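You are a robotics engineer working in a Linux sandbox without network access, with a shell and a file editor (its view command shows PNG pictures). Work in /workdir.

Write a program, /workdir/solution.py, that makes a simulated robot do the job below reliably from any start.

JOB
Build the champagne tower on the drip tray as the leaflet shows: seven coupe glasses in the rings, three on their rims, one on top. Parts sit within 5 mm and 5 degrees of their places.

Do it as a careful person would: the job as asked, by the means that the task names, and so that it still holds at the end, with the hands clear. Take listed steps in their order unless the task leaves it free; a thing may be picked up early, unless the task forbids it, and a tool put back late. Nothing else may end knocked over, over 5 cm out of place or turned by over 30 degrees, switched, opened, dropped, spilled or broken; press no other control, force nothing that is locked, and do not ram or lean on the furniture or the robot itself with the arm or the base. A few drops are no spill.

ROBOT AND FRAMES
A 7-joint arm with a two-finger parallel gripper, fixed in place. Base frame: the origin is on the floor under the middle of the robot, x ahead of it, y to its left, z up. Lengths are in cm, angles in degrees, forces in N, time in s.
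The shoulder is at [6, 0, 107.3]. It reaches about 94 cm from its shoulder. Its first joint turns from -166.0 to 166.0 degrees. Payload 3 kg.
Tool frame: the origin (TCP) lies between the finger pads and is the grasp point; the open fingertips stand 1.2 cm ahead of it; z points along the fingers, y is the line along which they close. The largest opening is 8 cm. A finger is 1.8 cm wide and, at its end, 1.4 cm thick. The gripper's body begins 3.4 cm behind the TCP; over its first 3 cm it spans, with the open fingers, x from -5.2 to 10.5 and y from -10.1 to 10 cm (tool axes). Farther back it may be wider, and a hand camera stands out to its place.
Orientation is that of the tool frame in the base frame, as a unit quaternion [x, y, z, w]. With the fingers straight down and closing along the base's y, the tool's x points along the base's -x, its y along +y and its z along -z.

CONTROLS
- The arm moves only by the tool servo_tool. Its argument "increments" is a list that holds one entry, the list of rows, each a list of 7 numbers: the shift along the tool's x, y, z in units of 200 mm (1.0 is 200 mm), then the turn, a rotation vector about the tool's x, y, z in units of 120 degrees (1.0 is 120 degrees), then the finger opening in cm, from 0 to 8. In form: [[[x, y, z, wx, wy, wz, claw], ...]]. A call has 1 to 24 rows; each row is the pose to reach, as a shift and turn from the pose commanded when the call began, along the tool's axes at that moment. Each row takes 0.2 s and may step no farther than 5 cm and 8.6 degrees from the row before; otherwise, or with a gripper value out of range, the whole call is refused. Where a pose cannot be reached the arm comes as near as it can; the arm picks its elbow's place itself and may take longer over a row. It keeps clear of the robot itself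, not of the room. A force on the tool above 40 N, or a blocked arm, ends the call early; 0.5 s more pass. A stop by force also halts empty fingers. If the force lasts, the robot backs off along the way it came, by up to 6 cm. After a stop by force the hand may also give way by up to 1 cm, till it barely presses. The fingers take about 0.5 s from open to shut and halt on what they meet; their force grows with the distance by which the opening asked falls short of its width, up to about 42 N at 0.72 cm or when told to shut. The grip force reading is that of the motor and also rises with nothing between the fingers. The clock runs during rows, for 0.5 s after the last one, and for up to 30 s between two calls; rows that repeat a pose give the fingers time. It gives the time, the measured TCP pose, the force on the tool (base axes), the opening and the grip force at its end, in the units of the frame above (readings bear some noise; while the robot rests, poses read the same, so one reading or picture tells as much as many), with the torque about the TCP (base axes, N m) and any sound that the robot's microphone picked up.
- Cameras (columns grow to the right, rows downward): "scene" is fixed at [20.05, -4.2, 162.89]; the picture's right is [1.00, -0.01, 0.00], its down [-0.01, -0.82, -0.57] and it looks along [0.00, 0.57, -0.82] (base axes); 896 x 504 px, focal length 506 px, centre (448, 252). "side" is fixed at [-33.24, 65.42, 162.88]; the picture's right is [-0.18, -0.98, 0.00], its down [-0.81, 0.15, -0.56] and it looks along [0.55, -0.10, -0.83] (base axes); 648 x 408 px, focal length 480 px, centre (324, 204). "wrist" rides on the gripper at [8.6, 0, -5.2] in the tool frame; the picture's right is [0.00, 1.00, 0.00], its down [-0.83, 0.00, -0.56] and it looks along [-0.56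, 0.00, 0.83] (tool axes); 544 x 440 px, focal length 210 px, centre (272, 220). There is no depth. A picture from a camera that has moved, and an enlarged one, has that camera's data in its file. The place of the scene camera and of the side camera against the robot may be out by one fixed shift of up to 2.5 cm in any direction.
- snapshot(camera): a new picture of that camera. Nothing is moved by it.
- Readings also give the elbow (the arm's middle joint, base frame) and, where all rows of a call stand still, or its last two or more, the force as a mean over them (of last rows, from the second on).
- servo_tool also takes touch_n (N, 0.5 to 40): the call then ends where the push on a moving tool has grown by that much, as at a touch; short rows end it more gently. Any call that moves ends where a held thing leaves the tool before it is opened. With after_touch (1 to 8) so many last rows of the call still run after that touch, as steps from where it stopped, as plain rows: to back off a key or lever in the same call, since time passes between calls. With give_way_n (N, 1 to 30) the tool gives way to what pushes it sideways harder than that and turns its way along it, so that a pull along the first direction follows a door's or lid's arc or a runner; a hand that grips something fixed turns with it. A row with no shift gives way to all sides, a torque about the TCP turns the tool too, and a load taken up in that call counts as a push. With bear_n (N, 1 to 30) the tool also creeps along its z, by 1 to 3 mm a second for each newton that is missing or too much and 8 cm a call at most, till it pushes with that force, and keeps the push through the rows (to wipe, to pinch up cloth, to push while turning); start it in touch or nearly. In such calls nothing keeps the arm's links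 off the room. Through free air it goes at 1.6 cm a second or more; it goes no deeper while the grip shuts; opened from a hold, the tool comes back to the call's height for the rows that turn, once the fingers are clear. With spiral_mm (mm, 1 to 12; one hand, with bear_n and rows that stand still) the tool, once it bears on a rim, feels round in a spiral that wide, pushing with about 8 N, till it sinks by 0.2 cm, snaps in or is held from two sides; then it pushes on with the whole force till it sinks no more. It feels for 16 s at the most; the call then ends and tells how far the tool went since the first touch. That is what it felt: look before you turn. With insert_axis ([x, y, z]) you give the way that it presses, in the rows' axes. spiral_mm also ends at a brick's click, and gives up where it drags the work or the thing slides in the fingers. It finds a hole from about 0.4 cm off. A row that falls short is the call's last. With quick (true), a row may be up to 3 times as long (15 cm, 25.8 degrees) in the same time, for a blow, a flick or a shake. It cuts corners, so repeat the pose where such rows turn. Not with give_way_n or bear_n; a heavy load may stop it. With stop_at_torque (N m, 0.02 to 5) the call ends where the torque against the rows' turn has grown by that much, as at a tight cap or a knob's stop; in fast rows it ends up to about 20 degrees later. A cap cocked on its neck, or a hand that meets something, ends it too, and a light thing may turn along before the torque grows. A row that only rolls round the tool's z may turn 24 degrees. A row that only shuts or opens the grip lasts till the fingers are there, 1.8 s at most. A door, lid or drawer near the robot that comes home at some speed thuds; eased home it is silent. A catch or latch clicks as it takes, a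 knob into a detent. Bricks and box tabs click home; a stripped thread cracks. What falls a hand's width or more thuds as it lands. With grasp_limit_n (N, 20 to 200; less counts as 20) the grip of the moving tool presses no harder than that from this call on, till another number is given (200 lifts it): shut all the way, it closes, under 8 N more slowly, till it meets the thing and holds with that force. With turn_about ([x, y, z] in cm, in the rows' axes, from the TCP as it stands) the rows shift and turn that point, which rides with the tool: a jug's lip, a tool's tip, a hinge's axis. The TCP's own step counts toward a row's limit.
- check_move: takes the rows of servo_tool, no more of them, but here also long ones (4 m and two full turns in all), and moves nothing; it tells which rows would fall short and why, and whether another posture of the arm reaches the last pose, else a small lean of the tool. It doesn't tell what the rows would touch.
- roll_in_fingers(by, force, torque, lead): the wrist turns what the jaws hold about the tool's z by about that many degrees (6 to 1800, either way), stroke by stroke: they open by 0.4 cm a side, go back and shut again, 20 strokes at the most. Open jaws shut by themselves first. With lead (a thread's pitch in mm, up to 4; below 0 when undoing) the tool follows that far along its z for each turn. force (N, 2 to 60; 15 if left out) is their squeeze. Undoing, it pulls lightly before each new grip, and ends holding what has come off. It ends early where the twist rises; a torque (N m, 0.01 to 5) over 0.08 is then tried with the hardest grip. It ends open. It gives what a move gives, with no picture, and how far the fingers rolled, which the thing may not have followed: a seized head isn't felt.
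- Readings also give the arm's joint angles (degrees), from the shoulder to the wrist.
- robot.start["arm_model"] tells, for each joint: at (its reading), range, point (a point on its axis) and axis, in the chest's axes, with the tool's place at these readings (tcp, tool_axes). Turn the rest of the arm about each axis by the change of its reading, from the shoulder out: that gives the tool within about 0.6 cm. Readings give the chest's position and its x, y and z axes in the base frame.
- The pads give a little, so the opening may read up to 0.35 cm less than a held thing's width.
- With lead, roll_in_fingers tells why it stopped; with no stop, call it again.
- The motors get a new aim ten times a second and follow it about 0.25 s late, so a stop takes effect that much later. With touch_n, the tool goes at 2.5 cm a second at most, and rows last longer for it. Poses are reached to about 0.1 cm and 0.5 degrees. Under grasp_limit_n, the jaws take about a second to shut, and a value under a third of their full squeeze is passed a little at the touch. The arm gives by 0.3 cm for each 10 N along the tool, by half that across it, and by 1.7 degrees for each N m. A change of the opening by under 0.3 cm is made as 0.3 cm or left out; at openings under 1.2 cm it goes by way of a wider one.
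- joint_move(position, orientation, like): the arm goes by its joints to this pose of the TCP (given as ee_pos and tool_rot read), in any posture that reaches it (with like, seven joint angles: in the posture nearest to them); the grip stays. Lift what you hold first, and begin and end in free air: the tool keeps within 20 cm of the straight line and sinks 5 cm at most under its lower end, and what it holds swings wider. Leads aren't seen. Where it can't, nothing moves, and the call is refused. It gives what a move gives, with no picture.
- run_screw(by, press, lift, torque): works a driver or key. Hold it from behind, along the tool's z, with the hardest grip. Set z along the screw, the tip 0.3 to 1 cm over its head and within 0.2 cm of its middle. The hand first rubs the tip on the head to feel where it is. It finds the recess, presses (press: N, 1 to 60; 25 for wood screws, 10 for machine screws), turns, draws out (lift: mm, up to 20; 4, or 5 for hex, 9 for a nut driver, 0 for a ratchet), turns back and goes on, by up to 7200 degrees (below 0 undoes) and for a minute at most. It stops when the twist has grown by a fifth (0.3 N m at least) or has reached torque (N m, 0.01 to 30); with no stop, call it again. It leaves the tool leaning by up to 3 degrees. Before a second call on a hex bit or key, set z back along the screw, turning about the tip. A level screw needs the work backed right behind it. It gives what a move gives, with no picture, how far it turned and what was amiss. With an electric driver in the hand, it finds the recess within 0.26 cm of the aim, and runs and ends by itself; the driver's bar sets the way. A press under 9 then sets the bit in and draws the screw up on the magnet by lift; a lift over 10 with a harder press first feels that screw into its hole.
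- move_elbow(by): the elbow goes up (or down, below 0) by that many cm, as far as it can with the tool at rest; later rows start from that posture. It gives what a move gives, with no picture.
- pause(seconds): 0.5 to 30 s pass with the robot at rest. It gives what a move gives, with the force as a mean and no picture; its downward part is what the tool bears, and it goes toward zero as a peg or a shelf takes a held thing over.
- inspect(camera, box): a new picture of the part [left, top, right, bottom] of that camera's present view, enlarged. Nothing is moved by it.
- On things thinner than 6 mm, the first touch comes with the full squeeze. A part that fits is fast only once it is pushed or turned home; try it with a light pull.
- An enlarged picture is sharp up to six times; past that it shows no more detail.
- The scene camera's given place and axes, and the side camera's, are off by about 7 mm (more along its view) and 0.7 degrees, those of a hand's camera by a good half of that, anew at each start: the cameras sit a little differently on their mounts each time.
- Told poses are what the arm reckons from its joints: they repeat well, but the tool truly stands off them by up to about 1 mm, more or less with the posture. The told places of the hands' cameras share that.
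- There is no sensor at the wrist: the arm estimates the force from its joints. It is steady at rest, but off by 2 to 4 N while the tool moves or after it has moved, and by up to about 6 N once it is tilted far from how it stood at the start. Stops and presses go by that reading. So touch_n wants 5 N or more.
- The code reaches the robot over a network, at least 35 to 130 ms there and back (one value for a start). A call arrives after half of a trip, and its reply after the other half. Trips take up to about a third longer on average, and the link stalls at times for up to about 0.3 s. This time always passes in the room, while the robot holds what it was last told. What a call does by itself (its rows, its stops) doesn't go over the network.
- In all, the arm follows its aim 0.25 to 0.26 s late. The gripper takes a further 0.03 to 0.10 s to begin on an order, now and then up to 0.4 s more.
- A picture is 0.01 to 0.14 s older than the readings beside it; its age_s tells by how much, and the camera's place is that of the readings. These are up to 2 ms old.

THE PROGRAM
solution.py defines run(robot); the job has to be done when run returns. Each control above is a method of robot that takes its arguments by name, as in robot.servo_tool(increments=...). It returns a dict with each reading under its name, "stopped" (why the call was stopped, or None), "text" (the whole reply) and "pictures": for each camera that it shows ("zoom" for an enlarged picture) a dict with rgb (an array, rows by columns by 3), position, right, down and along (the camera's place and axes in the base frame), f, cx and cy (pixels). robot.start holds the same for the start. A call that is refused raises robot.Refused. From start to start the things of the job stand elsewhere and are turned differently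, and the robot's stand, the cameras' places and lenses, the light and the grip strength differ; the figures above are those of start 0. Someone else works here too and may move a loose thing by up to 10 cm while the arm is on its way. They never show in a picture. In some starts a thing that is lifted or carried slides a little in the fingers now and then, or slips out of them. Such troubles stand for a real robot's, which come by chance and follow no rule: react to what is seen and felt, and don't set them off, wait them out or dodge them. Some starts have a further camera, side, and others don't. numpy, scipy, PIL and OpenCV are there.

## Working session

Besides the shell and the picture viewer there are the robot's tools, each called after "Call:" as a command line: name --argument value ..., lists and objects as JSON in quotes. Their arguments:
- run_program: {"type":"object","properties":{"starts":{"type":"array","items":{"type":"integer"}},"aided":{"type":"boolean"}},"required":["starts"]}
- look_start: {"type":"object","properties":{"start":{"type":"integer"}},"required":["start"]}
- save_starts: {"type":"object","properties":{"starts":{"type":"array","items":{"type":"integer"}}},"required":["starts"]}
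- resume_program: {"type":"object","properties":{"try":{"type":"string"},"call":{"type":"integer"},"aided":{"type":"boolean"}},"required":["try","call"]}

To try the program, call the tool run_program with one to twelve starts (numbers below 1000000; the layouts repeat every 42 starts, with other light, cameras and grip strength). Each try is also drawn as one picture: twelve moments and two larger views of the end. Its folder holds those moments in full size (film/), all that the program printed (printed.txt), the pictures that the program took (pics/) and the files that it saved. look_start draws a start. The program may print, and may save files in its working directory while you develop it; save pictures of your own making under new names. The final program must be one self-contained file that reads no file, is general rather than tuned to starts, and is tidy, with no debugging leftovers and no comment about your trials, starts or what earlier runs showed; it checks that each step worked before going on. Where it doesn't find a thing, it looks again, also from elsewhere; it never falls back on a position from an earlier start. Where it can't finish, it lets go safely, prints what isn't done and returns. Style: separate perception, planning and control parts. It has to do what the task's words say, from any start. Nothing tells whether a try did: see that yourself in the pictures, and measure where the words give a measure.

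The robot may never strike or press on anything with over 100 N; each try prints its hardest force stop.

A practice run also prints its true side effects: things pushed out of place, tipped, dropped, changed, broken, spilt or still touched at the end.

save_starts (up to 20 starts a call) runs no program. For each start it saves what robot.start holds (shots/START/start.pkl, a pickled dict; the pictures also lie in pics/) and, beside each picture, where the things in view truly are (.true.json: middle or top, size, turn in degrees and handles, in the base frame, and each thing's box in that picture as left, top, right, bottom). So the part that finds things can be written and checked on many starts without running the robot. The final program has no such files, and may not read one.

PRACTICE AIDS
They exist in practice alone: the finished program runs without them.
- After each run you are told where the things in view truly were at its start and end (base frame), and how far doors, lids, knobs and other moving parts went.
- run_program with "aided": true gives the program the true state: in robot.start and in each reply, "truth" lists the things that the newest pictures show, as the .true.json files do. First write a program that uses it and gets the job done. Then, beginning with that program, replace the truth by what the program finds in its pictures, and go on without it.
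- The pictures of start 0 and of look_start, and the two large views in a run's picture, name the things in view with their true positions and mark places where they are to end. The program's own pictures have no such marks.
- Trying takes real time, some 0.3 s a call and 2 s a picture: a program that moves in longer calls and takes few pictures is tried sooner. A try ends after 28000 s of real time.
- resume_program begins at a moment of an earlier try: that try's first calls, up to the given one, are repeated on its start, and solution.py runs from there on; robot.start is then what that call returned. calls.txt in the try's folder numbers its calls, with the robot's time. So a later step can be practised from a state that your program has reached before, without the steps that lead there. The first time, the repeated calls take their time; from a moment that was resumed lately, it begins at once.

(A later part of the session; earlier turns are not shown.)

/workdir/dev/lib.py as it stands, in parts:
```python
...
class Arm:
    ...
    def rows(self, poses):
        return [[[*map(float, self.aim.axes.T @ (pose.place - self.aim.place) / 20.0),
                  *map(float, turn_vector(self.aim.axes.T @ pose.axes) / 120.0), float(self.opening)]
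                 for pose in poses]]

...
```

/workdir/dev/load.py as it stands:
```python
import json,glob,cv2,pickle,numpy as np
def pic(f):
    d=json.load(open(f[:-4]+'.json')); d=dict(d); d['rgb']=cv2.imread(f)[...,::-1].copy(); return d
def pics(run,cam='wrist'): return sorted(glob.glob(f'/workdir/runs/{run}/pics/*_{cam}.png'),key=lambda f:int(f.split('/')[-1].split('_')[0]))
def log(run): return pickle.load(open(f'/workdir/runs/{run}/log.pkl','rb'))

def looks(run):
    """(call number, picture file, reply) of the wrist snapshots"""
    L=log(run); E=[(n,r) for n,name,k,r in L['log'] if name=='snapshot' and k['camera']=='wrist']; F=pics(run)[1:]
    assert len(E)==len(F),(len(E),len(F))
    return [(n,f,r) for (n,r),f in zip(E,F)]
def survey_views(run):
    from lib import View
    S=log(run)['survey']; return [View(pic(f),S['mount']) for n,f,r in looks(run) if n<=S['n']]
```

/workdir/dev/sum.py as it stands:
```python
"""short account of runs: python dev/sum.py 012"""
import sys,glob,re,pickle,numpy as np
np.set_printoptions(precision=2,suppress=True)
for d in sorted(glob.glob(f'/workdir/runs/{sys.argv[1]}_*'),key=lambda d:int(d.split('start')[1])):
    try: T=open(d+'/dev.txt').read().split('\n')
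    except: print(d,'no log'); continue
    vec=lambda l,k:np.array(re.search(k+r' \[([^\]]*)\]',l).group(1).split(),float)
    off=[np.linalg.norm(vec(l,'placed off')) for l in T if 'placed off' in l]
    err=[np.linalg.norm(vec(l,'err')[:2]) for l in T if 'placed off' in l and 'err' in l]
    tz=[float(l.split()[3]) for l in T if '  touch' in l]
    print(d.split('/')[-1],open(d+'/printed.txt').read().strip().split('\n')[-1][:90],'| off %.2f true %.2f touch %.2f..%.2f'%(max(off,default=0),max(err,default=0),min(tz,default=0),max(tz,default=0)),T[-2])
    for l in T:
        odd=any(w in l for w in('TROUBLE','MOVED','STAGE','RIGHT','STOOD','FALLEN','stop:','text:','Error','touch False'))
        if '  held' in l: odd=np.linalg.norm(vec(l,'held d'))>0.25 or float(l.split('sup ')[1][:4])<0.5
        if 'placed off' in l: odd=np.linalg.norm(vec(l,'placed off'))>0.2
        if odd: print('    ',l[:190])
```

```bash
cd /workdir; python dev/sum.py 019 | cut -c1-200; grep -h -E "crept|move_elbow|TIP" runs/019_start53/dev.txt | cut -c1-150 | head -60
```

```text
019_start53 The tower stands. | off 0.15 true 0.18 touch -0.12..0.02 [811] real 932 s
     [210] FALLEN rough [12.07 63.   77.88] err [ 0.27 -0.    0.58] tilt 85 -> tilt 83.5 err [-0.02  0.01 -0.08] tilt 85 sup [0.81 0.67 0.79 0.82 0.54 0.53 0.14 0.42 0.19 0.81 0.57 0.75]
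     [210] PLAN 3 RIGHT roll 3 Grip(side=0, lean=57) [10.08 58.98 76.71] r59 -> [21.97 62.35 74.05] psi [344. 319.] ease [0.49 1.  ]
     [247]   STOOD [ 0.   -0.12  0.  ] err [-0.13  0.03  0.05] tilt 0
     [494] FALLEN rough [20.21 61.46 77.34] err [-0.09 -0.24  0.04] tilt 85 -> tilt 84.7 err [-0.05 -0.04 -0.08] tilt 85 sup [0.73 0.68 0.73 0.73 0.28 0.74 0.09 0.16 0.06 0.73 0.51 0.74]
     [494] PLAN 7 RIGHT roll 2 Grip(side=0, lean=-52) [17.33 58.4  76.81] r59 -> [-1.72 53.12 74.05] psi [154. 197.] ease [0.46 0.45]
     [515] text: out of reach, approached as far as the arm can: row 7 (row 7: joint 6 at its end (1 is at the shoulder); short by 0.6 cm and 2.0 degrees)
     [517] text: out of reach, approached as far as the arm can: row 1 (row 1: joint 6 at its end (1 is at the shoulder); short by 0.5 cm and 0.0 degrees)
     [518] TROUBLE in stand_up the arm stopped on its way (out of reach)
     [519] text: out of reach, approached as far as the arm can: row 2 (row 2: joint 6 at its end (1 is at the shoulder); short by 0.6 cm and 0.0 degrees)
     [520] text: heard: thud
     [710] FALLEN rough [40.32 11.96 77.88] err [-0.08  0.46  0.58] tilt 85 -> tilt 84.0 err [-0.01  0.07 -0.06] tilt 85 sup [0.81 0.78 0.64 0.81 0.73 0.75 0.81 0.45 0.26 0.81 0.72 0.44]
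     [710] PLAN 9 RIGHT roll 2 Grip(side=0, lean=-45) [42.8   7.92 76.77] r38 -> [10.05 56.48 74.05] psi [279. 280.] ease [0.43 0.7 ]
     [750]   STOOD [-0.12 -0.04  0.  ] err [-0.07  0.04  0.05] tilt 0
019_start60 Not done: no glass can be brought to the next place; 10 of 11 glasses stand in the tower. | off 0.14 true 0.15 touch -0.06..0.02 [737] real 835 s
     [211] FALLEN rough [37.11 33.42 77.84] err [0.11 0.32 0.54] tilt 85 -> tilt 85.1 err [ 0.01 -0.05 -0.02] tilt 85 sup [0.73 0.59 0.56 0.67 0.63 0.58 0.16 0.22 0.25 0.35 0.34 0.36]
     [441] FALLEN rough [37.07 32.93 77.29] err [ 0.07 -0.17 -0.01] tilt 85 -> tilt 85.2 err [-0.   -0.06 -0.03] tilt 85 sup [0.69 0.58 0.67 0.48 0.5  0.47 0.23 0.23 0.29 0.7  0.29 0.66]
     [515] FALLEN rough [37.51 33.82 77.84] err [0.51 0.72 0.54] tilt 85 -> tilt 85.0 err [-0.02 -0.04 -0.09] tilt 85 sup [0.34 0.31 0.39 0.72 0.57 0.62 0.68 0.49 0.66 0.17 0.18 0.14]
     [590] FALLEN rough [37.22 33.57 77.84] err [0.22 0.47 0.54] tilt 85 -> tilt 85.1 err [-0.   -0.04 -0.05] tilt 85 sup [0.58 0.69 0.41 0.72 0.72 0.52 0.56 0.49 0.36 0.29 0.27 0.27]
     [664] FALLEN rough [37.11 33.42 77.84] err [0.11 0.32 0.54] tilt 85 -> tilt 85.2 err [-0.   -0.06 -0.03] tilt 85 sup [0.71 0.59 0.52 0.67 0.62 0.54 0.27 0.28 0.23 0.36 0.34 0.38]
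     [737] FALLEN rough [37.22 33.57 77.84] err [0.22 0.47 0.54] tilt 85 -> tilt 85.1 err [-0.03 -0.04 -0.13] tilt 85 sup [0.52 0.72 0.43 0.74 0.73 0.56 0.63 0.33 0.38 0.29 0.26 0.29]
[127] TIP 7.5 [10.05 56.48 74.05] 240.0
[217]   crept [0.71 0.11] [78.6, 56.2, 3.9, 65.1, 5.2, 84.0, -168.4] err [1.88 3.77 5.61] tilt 85
[226] move_elbow [99.1, 31.4, -20.1, 119.0, -10.6, 11.0, -134.4]
[228] move_elbow [103.0, 32.6, -28.8, 116.3, -76.0, 10.0, -66.2]
[230] move_elbow [93.2, 30.0, -12.6, 117.8, -105.7, 34.9, -35.4]
[231]   crept [2.91 0.31] [93.1, 31.4, -12.4, 117.1, -105.8, 35.0, -35.0] err [-0.75 -0.44  4.46] tilt 2
[236]   crept [1.13 0.05] [90.9, 13.6, -10.6, 122.4, -92.4, 35.0, -56.1] err [-0.77 -0.34 20.56] tilt 0
[285] TIP 6.222598520500263 [12.83 45.95 74.05] 240.0
[408] TIP 7.5 [16.32 56.5  74.05] 225.0
[500]   crept [2.42 0.7 ] [79.0, 61.3, -14.3, 58.0, 24.8, 93.2, 14.1] err [2.88 2.95 5.42] tilt 85
[508] move_elbow [91.8, 38.4, -19.0, 85.2, 18.5, 76.9, 7.8]
[510] move_elbow [99.2, 26.5, -18.4, 106.3, 12.7, 53.2, 3.2]
[514] move_elbow [45.4, 20.2, 53.4, 145.8, 27.5, -18.3, -41.6]
[516] move_elbow [35.0, 29.4, 58.3, 152.3, 0.0, -32.3, -33.3]
[626] TIP 7.5 [44.86  6.35 74.05] 300.0
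[717]   crept [0.07 0.1 ] [36.7, 6.9, -0.1, 155.3, -65.3, 43.7, -28.5] err [-2.12  3.43  5.25] tilt 85
[734]   crept [0.46 0.07] [72.4, 32.8, 2.0, 109.8, 45.2, 65.4, -140.8] err [0.51 0.1  4.16] tilt 1
[739]   crept [0.4  0.07] [70.5, 18.7, 2.8, 109.5, 41.5, 76.4, -131.0] err [ 0.49  0.15 20.17] tilt 0
```

```bash
cd /workdir; python - <<'E'
import sys,glob; sys.path.insert(0,'dev')
from load import *
np.set_printoptions(precision=2,suppress=True,linewidth=200)
for d in sorted(glob.glob('runs/0[01]*')):
    run=d.split('/')[-1]
    try: L=log(run)['log']
    except Exception: continue
    for i,e in enumerate(L):
        if len(e)==4 and 'left the tool' in (e[3].get('stopped') or ''):
            p=np.array(L[i-1][3]['ee_pos']); rows=np.array(e[2]['increments'][0])
            print(run,e[0],'from',p,'stop',e[3]['ee_pos'],'dt %.2f'%(e[3]['clock']-L[i-1][3]['clock']),'rows z',(rows[:7,2]*20).round(1),'xy',np.hypot(rows[:7,0],rows[:7,1]).round(2)*20, e[3]['text'].count('thud'))
            for f in L[i:i+60]:
                G=[t for t in f[3].get('truth') or [] if t['name']=='coupe glass' and np.linalg.norm(np.array(t['centre'][:2])-p[:2])<8.5]
                if G: print('    at',f[0],[(np.array(t['centre'])-p,t['tilt']) for t in G]); break
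E
```

```text
014_start15 200 from [39.11 46.11 82.32] stop [39.11, 46.11, 90.9] dt 1.60 rows z [ -0.8  -2.5  -4.7  -6.8  -8.9 -10.6 -11.4] xy [0.2 0.4 0.6 0.8 1.  1.2 1.4] 0
    at 200 [(array([-2.01, -0.91, -3.12]), 22)]
014_start24 137 from [12.13 69.7  82.05] stop [12.15, 69.71, 89.07] dt 1.40 rows z [ -0.9  -2.6  -4.7  -6.8  -8.9 -10.6 -11.5] xy [0. 0. 0. 0. 0. 0. 0.] 0
    at 137 [(array([ 0.17, -0.1 , -3.65]), 0)]
014_start24 426 from [50.23 41.55 82.08] stop [50.22, 41.49, 91.2] dt 1.40 rows z [ -0.9  -2.7  -4.9  -7.2  -9.4 -11.7 -13.9] xy [0. 0. 0. 0. 0. 0. 0.] 0
    at 426 [(array([-0.03, -0.05, -3.58]), 1)]
017_start53 226 from [-1.77 53.14 82.09] stop [-1.79, 53.09, 90.32] dt 1.50 rows z [ -0.8  -2.3  -4.2  -6.1  -8.1 -10.  -11.5] xy [0. 0. 0. 0. 0. 0. 0.] 0
    at 226 [(array([ 3.57,  6.46, -3.79]), 70)]
018_start53 220 from [13.42 66.61 78.44] stop [16.49, 64.94, 85.71] dt 3.50 rows z [-0.8 -2.3 -4.2 -5.7 -6.5 -6.5 -6.5] xy [0.4 1.2 2.2 3.2 3.6 3.6 3.6] 0
    at 220 [(array([ 2.58, -1.41, -0.04]), 0)]
018_start53 317 from [15.91 65.33 82.12] stop [15.91, 65.29, 90.15] dt 1.50 rows z [ -0.8  -2.5  -4.7  -6.8  -8.9 -10.6 -11.4] xy [0. 0. 0. 0. 0. 0. 0.] 0
    at 317 [(array([ 0.09, -0.13, -3.72]), 0)]
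018_start53 1360 from [ 31.3   46.08 102.34] stop [31.39, 46.43, 95.56] dt 2.30 rows z [0.5 1.5 2.7 3.9 5.1 6.3 7.5] xy [0. 0. 0. 0. 0. 0. 0.] 0
    at 1360 [(array([  3.2 ,   3.02, -23.44]), 0), (array([  5.6 ,  -5.58, -14.64]), 0), (array([ -4.2 ,   1.02, -23.44]), 0), (array([ 0.1 ,  0.02, -8.04]), 3), (array([ -2.  ,  -7.98, -14.64]), 0), (array([  1.3 ,  -4.48, -23.44]), 0), (array([  0.  ,   0.12, -14.64]), 0)]
```

```bash
cd /workdir; sed -n 222,228p runs/017_start53/calls.txt | cut -c1-120; cat > dev/mk_slip.py <<'E'
import sys; sys.path.insert(0,'/workdir/dev')
from load import *
L=log('017_start53')['log']; k=[e[2] for e in L if e[0]==226][0]
closing,dx,dy=map(float,sys.argv[1:4])
open('/workdir/solution.py','w').write(f'''
import numpy as np
def run(robot):
    robot.servo_tool(increments=[[[{dx}/20,{dy}/20,0,0,0,0,8.0]]*2])
    r=robot.servo_tool(increments=[[[0,0,0,0,0,0,{closing}]]*3],grasp_limit_n=22.0); print(r['grip_width'],r['grasp_force'])
    rows={k['increments'][0]}
    r=robot.servo_tool(increments=[[row[:6]+[{closing}] for row in rows[:9]]]); print(r['stopped'],r['ee_pos'],r['grip_width'])
    print([(t['centre'],t['tilt']) for t in r['truth'] if t['name']=='coupe glass' and abs(t['centre'][0]+1.7)<9 and abs(t['centre'][1]-53)<9])
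''')
E
python dev/mk_slip.py 6.75 0 0
```

```text
222 355.1 s snapshot
223 356.2 s servo_tool
224 359.2 s servo_tool
225 360.9 s servo_tool
226 362.4 s servo_tool
227 363.8 s servo_tool
228 365.7 s servo_tool
```

Call:
resume_program --try "017_start53" --call 224 --aided true

```text
start 53: the program ran to its end; ended at 363 s after 3 calls; force stops 0; side effects: none; picture: runs/020_start53/film.png
truly, at the start (base frame, cm): drip tray middle [32.5, 41.7, 74.9], turned -45.0 degrees; coupe glass middle [10.1, 56.6, 78.4], turned 53.0 degrees; coupe glass middle [46.6, 27.0, 78.4], turned -45.0 degrees; coupe glass middle [12.7, 45.9, 78.4], turned -45.0 degrees; coupe glass middle [38.7, 22.3, 78.4], turned -134.0 degrees; coupe glass middle [22.0, 62.4, 78.4], turned -68.0 degrees; coupe glass middle [22.2, 24.5, 78.4], turned 124.0 degrees; coupe glass middle [-1.7, 53.1, 78.4], turned 25.0 degrees; coupe glass middle [44.8, 6.4, 78.4], turned -62.0 degrees; coupe glass middle [22.6, 78.1, 78.4], turned 8.0 degrees; coupe glass middle [53.3, 34.9, 78.4], turned 160.0 degrees; coupe glass middle [14.1, 35.4, 78.4], turned -49.0 degrees; truffle pack middle [3.5, 64.3, 74.9], turned 41.0 degrees; tower leaflet middle [52.7, 59.5, 87.3], turned -47.0 degrees; pink favor box inner wall middle [-2.7, 72.7, 74.1], turned to -0.0 degrees (shut 90.0, open 0.0); pink favor box wall top middle [-4.9, 74.9, 74.1], turned to -0.0 degrees (shut 90.0, open 0.0)
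truly, at the end (base frame, cm): drip tray middle [32.5, 41.7, 74.9], turned -45.0 degrees; coupe glass middle [34.5, 49.1, 78.9], turned 29.0 degrees; coupe glass middle [46.6, 27.0, 78.4], turned -45.0 degrees; coupe glass middle [27.2, 47.2, 78.9], turned -60.0 degrees; coupe glass middle [25.2, 39.6, 78.9], turned -104.0 degrees; coupe glass middle [37.9, 36.4, 78.9], turned -93.0 degrees; coupe glass middle [32.6, 41.7, 78.9], turned 124.0 degrees; coupe glass middle [-1.9, 53.1, 78.4], turned 23.0 degrees; coupe glass middle [44.8, 6.4, 78.4], turned -62.0 degrees; coupe glass middle [30.5, 34.4, 78.9], turned -10.0 degrees; coupe glass middle [53.3, 34.9, 78.4], turned 160.0 degrees; coupe glass middle [39.8, 43.6, 78.9], turned -74.0 degrees; truffle pack middle [3.5, 64.3, 74.9], turned 41.0 degrees; pink favor box inner wall middle [-2.7, 72.7, 74.1], turned to -0.0 degrees (shut 90.0, open 0.0); pink favor box left front ear middle [-15.5, 69.2, 74.1], turned to -0.0 degrees (shut 90.0, open 0.0); pink favor box wall top middle [-4.9, 74.9, 74.1], turned to -0.0 degrees (shut 90.0, open 0.0)
truly, parts that move: pink favor box inner wall turns from 90 (shut) to 0 (open) degrees: -0 at the start, -0 to -0 on the way, -0 at the end; pink favor box wall top turns from 90 (shut) to 0 (open) degrees: -0 at the start, -0 to -0 on the way, -0 at the end; pink favor box right front ear turns from 90 (shut) to 0 (open) degrees: -0 at the start, -0 to -0 on the way, -0 at the end; pink favor box front wall turns from 90 (shut) to 0 (open) degrees: -0 at the start, -0 to -0 on the way, -0 at the end; pink favor box left front ear turns from 90 (shut) to 0 (open) degrees: -0 at the start, -0 to -0 on the way, -0 at the end
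7.25 18.4
stopped in row 6: the held thing left the tool; the commanded pose is now the measured one [-1.71, 53.09, 90.31] 6.66
[([-1.9, 53.1, 78.4], 0)]
```

```bash
cd /workdir; python dev/mk_slip.py 6.0 0 0
```

```text
(no output)
```

Call:
resume_program --try "017_start53" --call 224 --aided true

```text
start 53: the program ran to its end; ended at 364 s after 3 calls; force stops 0; side effects: coupe is still touched; picture: runs/021_start53/film.png
truly, at the start (base frame, cm): drip tray middle [32.5, 41.7, 74.9], turned -45.0 degrees; coupe glass middle [10.1, 56.6, 78.4], turned 53.0 degrees; coupe glass middle [46.6, 27.0, 78.4], turned -45.0 degrees; coupe glass middle [12.7, 45.9, 78.4], turned -45.0 degrees; coupe glass middle [38.7, 22.3, 78.4], turned -134.0 degrees; coupe glass middle [22.0, 62.4, 78.4], turned -68.0 degrees; coupe glass middle [22.2, 24.5, 78.4], turned 124.0 degrees; coupe glass middle [-1.7, 53.1, 78.4], turned 25.0 degrees; coupe glass middle [44.8, 6.4, 78.4], turned -62.0 degrees; coupe glass middle [22.6, 78.1, 78.4], turned 8.0 degrees; coupe glass middle [53.3, 34.9, 78.4], turned 160.0 degrees; coupe glass middle [14.1, 35.4, 78.4], turned -49.0 degrees; truffle pack middle [3.5, 64.3, 74.9], turned 41.0 degrees; tower leaflet middle [52.7, 59.5, 87.3], turned -47.0 degrees; pink favor box inner wall middle [-2.7, 72.7, 74.1], turned to -0.0 degrees (shut 90.0, open 0.0); pink favor box wall top middle [-4.9, 74.9, 74.1], turned to -0.0 degrees (shut 90.0, open 0.0)
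truly, at the end (base frame, cm): drip tray middle [32.5, 41.7, 74.9], turned -45.0 degrees; coupe glass middle [34.5, 49.1, 78.9], turned 29.0 degrees; coupe glass middle [46.6, 27.0, 78.4], turned -45.0 degrees; coupe glass middle [27.2, 47.2, 78.9], turned -60.0 degrees; coupe glass middle [25.2, 39.6, 78.9], turned -104.0 degrees; coupe glass middle [37.9, 36.4, 78.9], turned -93.0 degrees; coupe glass middle [32.6, 41.7, 78.9], turned 124.0 degrees; coupe glass middle [-1.7, 53.1, 90.7], turned 25.0 degrees; coupe glass middle [44.8, 6.4, 78.4], turned -62.0 degrees; coupe glass middle [30.5, 34.4, 78.9], turned -10.0 degrees; coupe glass middle [53.3, 34.9, 78.4], turned 160.0 degrees; coupe glass middle [39.8, 43.6, 78.9], turned -74.0 degrees; truffle pack middle [3.5, 64.3, 74.9], turned 41.0 degrees; pink favor box inner wall middle [-2.7, 72.7, 74.1], turned to -0.0 degrees (shut 90.0, open 0.0); pink favor box left front ear middle [-15.5, 69.2, 74.1], turned to -0.0 degrees (shut 90.0, open 0.0); pink favor box wall top middle [-4.9, 74.9, 74.1], turned to -0.0 degrees (shut 90.0, open 0.0)
truly, parts that move: pink favor box inner wall turns from 90 (shut) to 0 (open) degrees: -0 at the start, -0 to -0 on the way, -0 at the end; pink favor box wall top turns from 90 (shut) to 0 (open) degrees: -0 at the start, -0 to -0 on the way, -0 at the end; pink favor box left front ear turns from 90 (shut) to 0 (open) degrees: -0 at the start, -0 to -0 on the way, -0 at the end
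7.25 18.4
None [-1.74, 53.14, 94.35] 7.25
[([-1.7, 53.1, 90.7], 0)]
```

```bash
cd /workdir; python dev/mk_slip.py 6.0 0 0.15
```

```text
(no output)
```

Call:
resume_program --try "017_start53" --call 224 --aided true

```text
start 53: the program ran to its end; ended at 364 s after 3 calls; force stops 0; side effects: coupe is still touched; picture: runs/022_start53/film.png
truly, at the start (base frame, cm): drip tray middle [32.5, 41.7, 74.9], turned -45.0 degrees; coupe glass middle [10.1, 56.6, 78.4], turned 53.0 degrees; coupe glass middle [46.6, 27.0, 78.4], turned -45.0 degrees; coupe glass middle [12.7, 45.9, 78.4], turned -45.0 degrees; coupe glass middle [38.7, 22.3, 78.4], turned -134.0 degrees; coupe glass middle [22.0, 62.4, 78.4], turned -68.0 degrees; coupe glass middle [22.2, 24.5, 78.4], turned 124.0 degrees; coupe glass middle [-1.7, 53.1, 78.4], turned 25.0 degrees; coupe glass middle [44.8, 6.4, 78.4], turned -62.0 degrees; coupe glass middle [22.6, 78.1, 78.4], turned 8.0 degrees; coupe glass middle [53.3, 34.9, 78.4], turned 160.0 degrees; coupe glass middle [14.1, 35.4, 78.4], turned -49.0 degrees; truffle pack middle [3.5, 64.3, 74.9], turned 41.0 degrees; tower leaflet middle [52.7, 59.5, 87.3], turned -47.0 degrees; pink favor box inner wall middle [-2.7, 72.7, 74.1], turned to -0.0 degrees (shut 90.0, open 0.0); pink favor box wall top middle [-4.9, 74.9, 74.1], turned to -0.0 degrees (shut 90.0, open 0.0)
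truly, at the end (base frame, cm): drip tray middle [32.5, 41.7, 74.9], turned -45.0 degrees; coupe glass middle [34.5, 49.1, 78.9], turned 29.0 degrees; coupe glass middle [46.6, 27.0, 78.4], turned -45.0 degrees; coupe glass middle [27.2, 47.2, 78.9], turned -60.0 degrees; coupe glass middle [25.2, 39.6, 78.9], turned -104.0 degrees; coupe glass middle [37.9, 36.4, 78.9], turned -93.0 degrees; coupe glass middle [32.6, 41.7, 78.9], turned 124.0 degrees; coupe glass middle [-1.8, 52.9, 90.7], turned 25.0 degrees; coupe glass middle [44.8, 6.4, 78.4], turned -62.0 degrees; coupe glass middle [30.5, 34.4, 78.9], turned -10.0 degrees; coupe glass middle [53.3, 34.9, 78.4], turned 160.0 degrees; coupe glass middle [39.8, 43.6, 78.9], turned -74.0 degrees; truffle pack middle [3.5, 64.3, 74.9], turned 41.0 degrees; pink favor box inner wall middle [-2.7, 72.7, 74.1], turned to -0.0 degrees (shut 90.0, open 0.0); pink favor box left front ear middle [-15.5, 69.2, 74.1], turned to -0.0 degrees (shut 90.0, open 0.0); pink favor box wall top middle [-4.9, 74.9, 74.1], turned to -0.0 degrees (shut 90.0, open 0.0)
truly, parts that move: pink favor box inner wall turns from 90 (shut) to 0 (open) degrees: -0 at the start, -0 to -0 on the way, -0 at the end; pink favor box wall top turns from 90 (shut) to 0 (open) degrees: -0 at the start, -0 to -0 on the way, -0 at the end; pink favor box left front ear turns from 90 (shut) to 0 (open) degrees: -0 at the start, -0 to -0 on the way, -0 at the end
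7.25 20.2
None [-1.86, 52.97, 94.37] 7.25
[([-1.8, 52.9, 90.7], 0)]
```

```bash
cd /workdir; grep -h -A8 -E "PLAN.*lean=(24|35|44|52)\)" runs/01[347]_*/dev.txt | grep -E "PLAN|grip" | cut -c1-150 | head -30; grep -h PLAN runs/01[47]_*/dev.txt | grep -o "side=[-0-9]*, lean=[-0-9]*" | sort | uniq -c; sed -n '/^\[494\] PLAN/,/^\[530\]/p' runs/019_start53/dev.txt | head -20 | cut -c1-170
```

```text
[70] PLAN 0 slot Grip(side=0, lean=24) [29.38 17.45 74.06] r29 -> [21.84 52.25 74.56] psi [203. 207.] ease [0.77 1.  ]
[80]   grip 7.02 21.1 [37.5, 2.4, 2.1, 159.7, -12.6, 41.5, -9.0]
[74] PLAN 0 slot Grip(side=0, lean=24) [37.44 39.05 74.04] r50 -> [47.49 11.45 74.54] psi [134. 135.] ease [1. 1.]
[83]   grip 7.22 21.8 [29.9, 26.2, 17.0, 123.3, 10.5, 50.2, 33.2]
[276] PLAN 3 slot Grip(side=0, lean=44) [28.   36.31 74.04] r42 -> [47.51 19.05 74.54] psi [102. 280.] ease [0.02 0.03]
[281]   grip 7.99 0.0 [15.8, 14.0, 28.7, 138.7, 39.5, 57.3, 34.8]
[281] PLAN 3 slot Grip(side=0, lean=0) [46.8  31.88 74.04] r52 -> [47.51 19.05 74.54] psi [267. 270.] ease [1. 1.]
[289]   grip 7.22 21.1 [17.9, 22.4, 18.4, 132.9, -15.5, 26.6, -76.3]
[300] PLAN 4 STAGE Grip(side=0, lean=52) [27.8  27.38 74.04] r35 -> [46.93 31.86 74.04] psi [159. 256.] ease [0.13 0.63]
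[308]   grip 7.13 20.8 [7.5, 29.8, 36.1, 129.1, -3.0, 77.1, 20.1]
[320] PLAN 4 slot Grip(side=0, lean=12) [47.94 -7.46 74.04] r43 -> [40.92 15.27 74.54] psi [200. 161.] ease [1.   0.64]
[68] PLAN 0 slot Grip(side=0, lean=24) [91.02  8.2  74.04] r85 -> [60.78 20.59 74.54] psi [349. 349.] ease [0.57 1.  ]
[76]   grip 7.07 19.7 [3.8, 68.1, 3.7, 54.9, -13.0, 33.9, -161.2]
[87] PLAN 1 slot Grip(side=0, lean=0) [67.24 -6.45 74.04] r62 -> [58.8  13.25 74.54] psi [216. 216.] ease [1. 1.]
[426] PLAN 2 slot Grip(side=0, lean=35) [28.52  8.11 73.95] r24 -> [47.47  9.05 74.45] psi [140. 108.] ease [1.   0.99]
[434]   grip 7.17 18.4 [11.6, 0.8, -1.1, 163.5, 22.7, 49.0, 10.6]
[445] PLAN 3 slot Grip(side=0, lean=0) [58.47 36.59 73.95] r64 -> [54.06 12.84 74.45] psi [170. 170.] ease [1. 1.]
[109] PLAN 2 slot Grip(side=0, lean=35) [72.41 58.6  74.05] r89 -> [64.12 17.76 74.55] psi [359. 168.] ease [0.71 0.67]
[118]   grip 7.14 21.6 [39.7, 73.7, 3.2, 49.7, -7.8, 21.4, -174.1]
[132] PLAN 3 slot Grip(side=0, lean=0) [66.86  3.77 74.05] r61 -> [64.09 25.36 74.55] psi [221. 221.] ease [1. 1.]
[89] PLAN 1 slot Grip(side=0, lean=24) [13.47 84.17 74.05] r84 -> [19.93 44.96 74.55] psi [325. 332.] ease [0.76 1.  ]
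[97]   grip 7.22 23.8 [76.6, 70.7, 20.3, 50.5, -44.7, 46.8, -122.3]
[109] PLAN 2 slot Grip(side=0, lean=0) [-0.19 48.93 74.05] r49 -> [27.28 46.93 74.55] psi [273. 274.] ease [1. 1.]
[68] PLAN 0 slot Grip(side=0, lean=44) [ 93.07 -19.25  74.02] r89 -> [ 52.35 -28.95  74.52] psi [337. 337.] ease [0.28 1.  ]
[76]   grip 7.19 18.0 [-16.9, 75.8, 9.5, 45.6, -55.5, 25.2, -118.8]
[88] PLAN 1 slot Grip(side=0, lean=0) [ 38.69 -15.24  74.02] r36 -> [ 45.02 -26.96  74.52] psi [225. 225.] ease [1. 1.]
[113] PLAN 2 slot Grip(side=0, lean=35) [26.41  5.72 74.02] r21 -> [47.48  3.86 74.52] psi [174. 115.] ease [0.8 1. ]
[122]   grip 7.18 20.9 [12.7, -0.8, 1.3, 165.4, 3.2, 50.5, 1.1]
[134] PLAN 3 slot Grip(side=0, lean=0) [28.1  36.3  74.02] r42 -> [54.07  7.65 74.52] psi [176. 176.] ease [1. 1.]
[77] PLAN 0 slot Grip(side=0, lean=35) [28.07 13.38 74.3 ] r26 -> [47.65 11.5  74.8 ] psi [224. 224.] ease [1. 1.]
      1 side=-1, lean=0
      8 side=0, lean=-12
    168 side=0, lean=0
     13 side=0, lean=12
      7 side=0, lean=24
      7 side=0, lean=35
      2 side=0, lean=44
     24 side=1, lean=0
[494] PLAN 7 RIGHT roll 2 Grip(side=0, lean=-52) [17.33 58.4  76.81] r59 -> [-1.72 53.12 74.05] psi [154. 197.] ease [0.46 0.45]
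[500]   crept [2.42 0.7 ] [79.0, 61.3, -14.3, 58.0, 24.8, 93.2, 14.1] err [2.88 2.95 5.42] tilt 85
[501]   see [0. 0. 0.] tilt 84.7 err [-0.05 -0.04 -0.08] tilt 85
[504]   grip 6.99 18.2 [79.6, 66.6, -15.7, 55.4, 27.0, 91.1, 13.2]
[508] move_elbow [91.8, 38.4, -19.0, 85.2, 18.5, 76.9, 7.8]
[510] move_elbow [99.2, 26.5, -18.4, 106.3, 12.7, 53.2, 3.2]
[514] move_elbow [45.4, 20.2, 53.4, 145.8, 27.5, -18.3, -41.6]
[515] text: out of reach, approached as far as the arm can: row 7 (row 7: joint 6 at its end (1 is at the shoulder); short by 0.6 cm and 2.0 degrees)
[516] move_elbow [35.0, 29.4, 58.3, 152.3, 0.0, -32.3, -33.3]
[517] text: out of reach, approached as far as the arm can: row 1 (row 1: joint 6 at its end (1 is at the shoulder); short by 0.5 cm and 0.0 degrees)
[518] TROUBLE in stand_up the arm stopped on its way (out of reach)
[519] text: out of reach, approached as far as the arm can: row 2 (row 2: joint 6 at its end (1 is at the shoulder); short by 0.6 cm and 0.0 degrees)
[520] text: heard: thud
[525] joint_move [55.0, -11.1, 2.4, 123.6, 0.6, 67.5, 69.5]
[533] TOWER [0, 1, 2, 3, 4, 5, 6] astray [] tray [np.True_, np.True_, np.True_]
[533]    sup 0:92/95/83 1:78/93/90 2:62/98/95 3:82/98/90 4:100/78/92 5:100/65/75 6:100/80/80 7:0/22/0 8:18/10/25 9:10/12/0 10:17/13/12
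[533]    off [0.15 0.04 0.06 0.04 0.03 0.1  0.11]
[566] joint_move [43.0, -57.2, -0.7, 140.3, -10.4, 63.0, -163.4]
[573] joint_move [7.7, -28.5, 1.0, 123.2, -7.4, 51.3, -165.8]
[586] joint_move [41.0, -19.8, -0.9, 145.0, -16.8, 21.1, -156.2]
```

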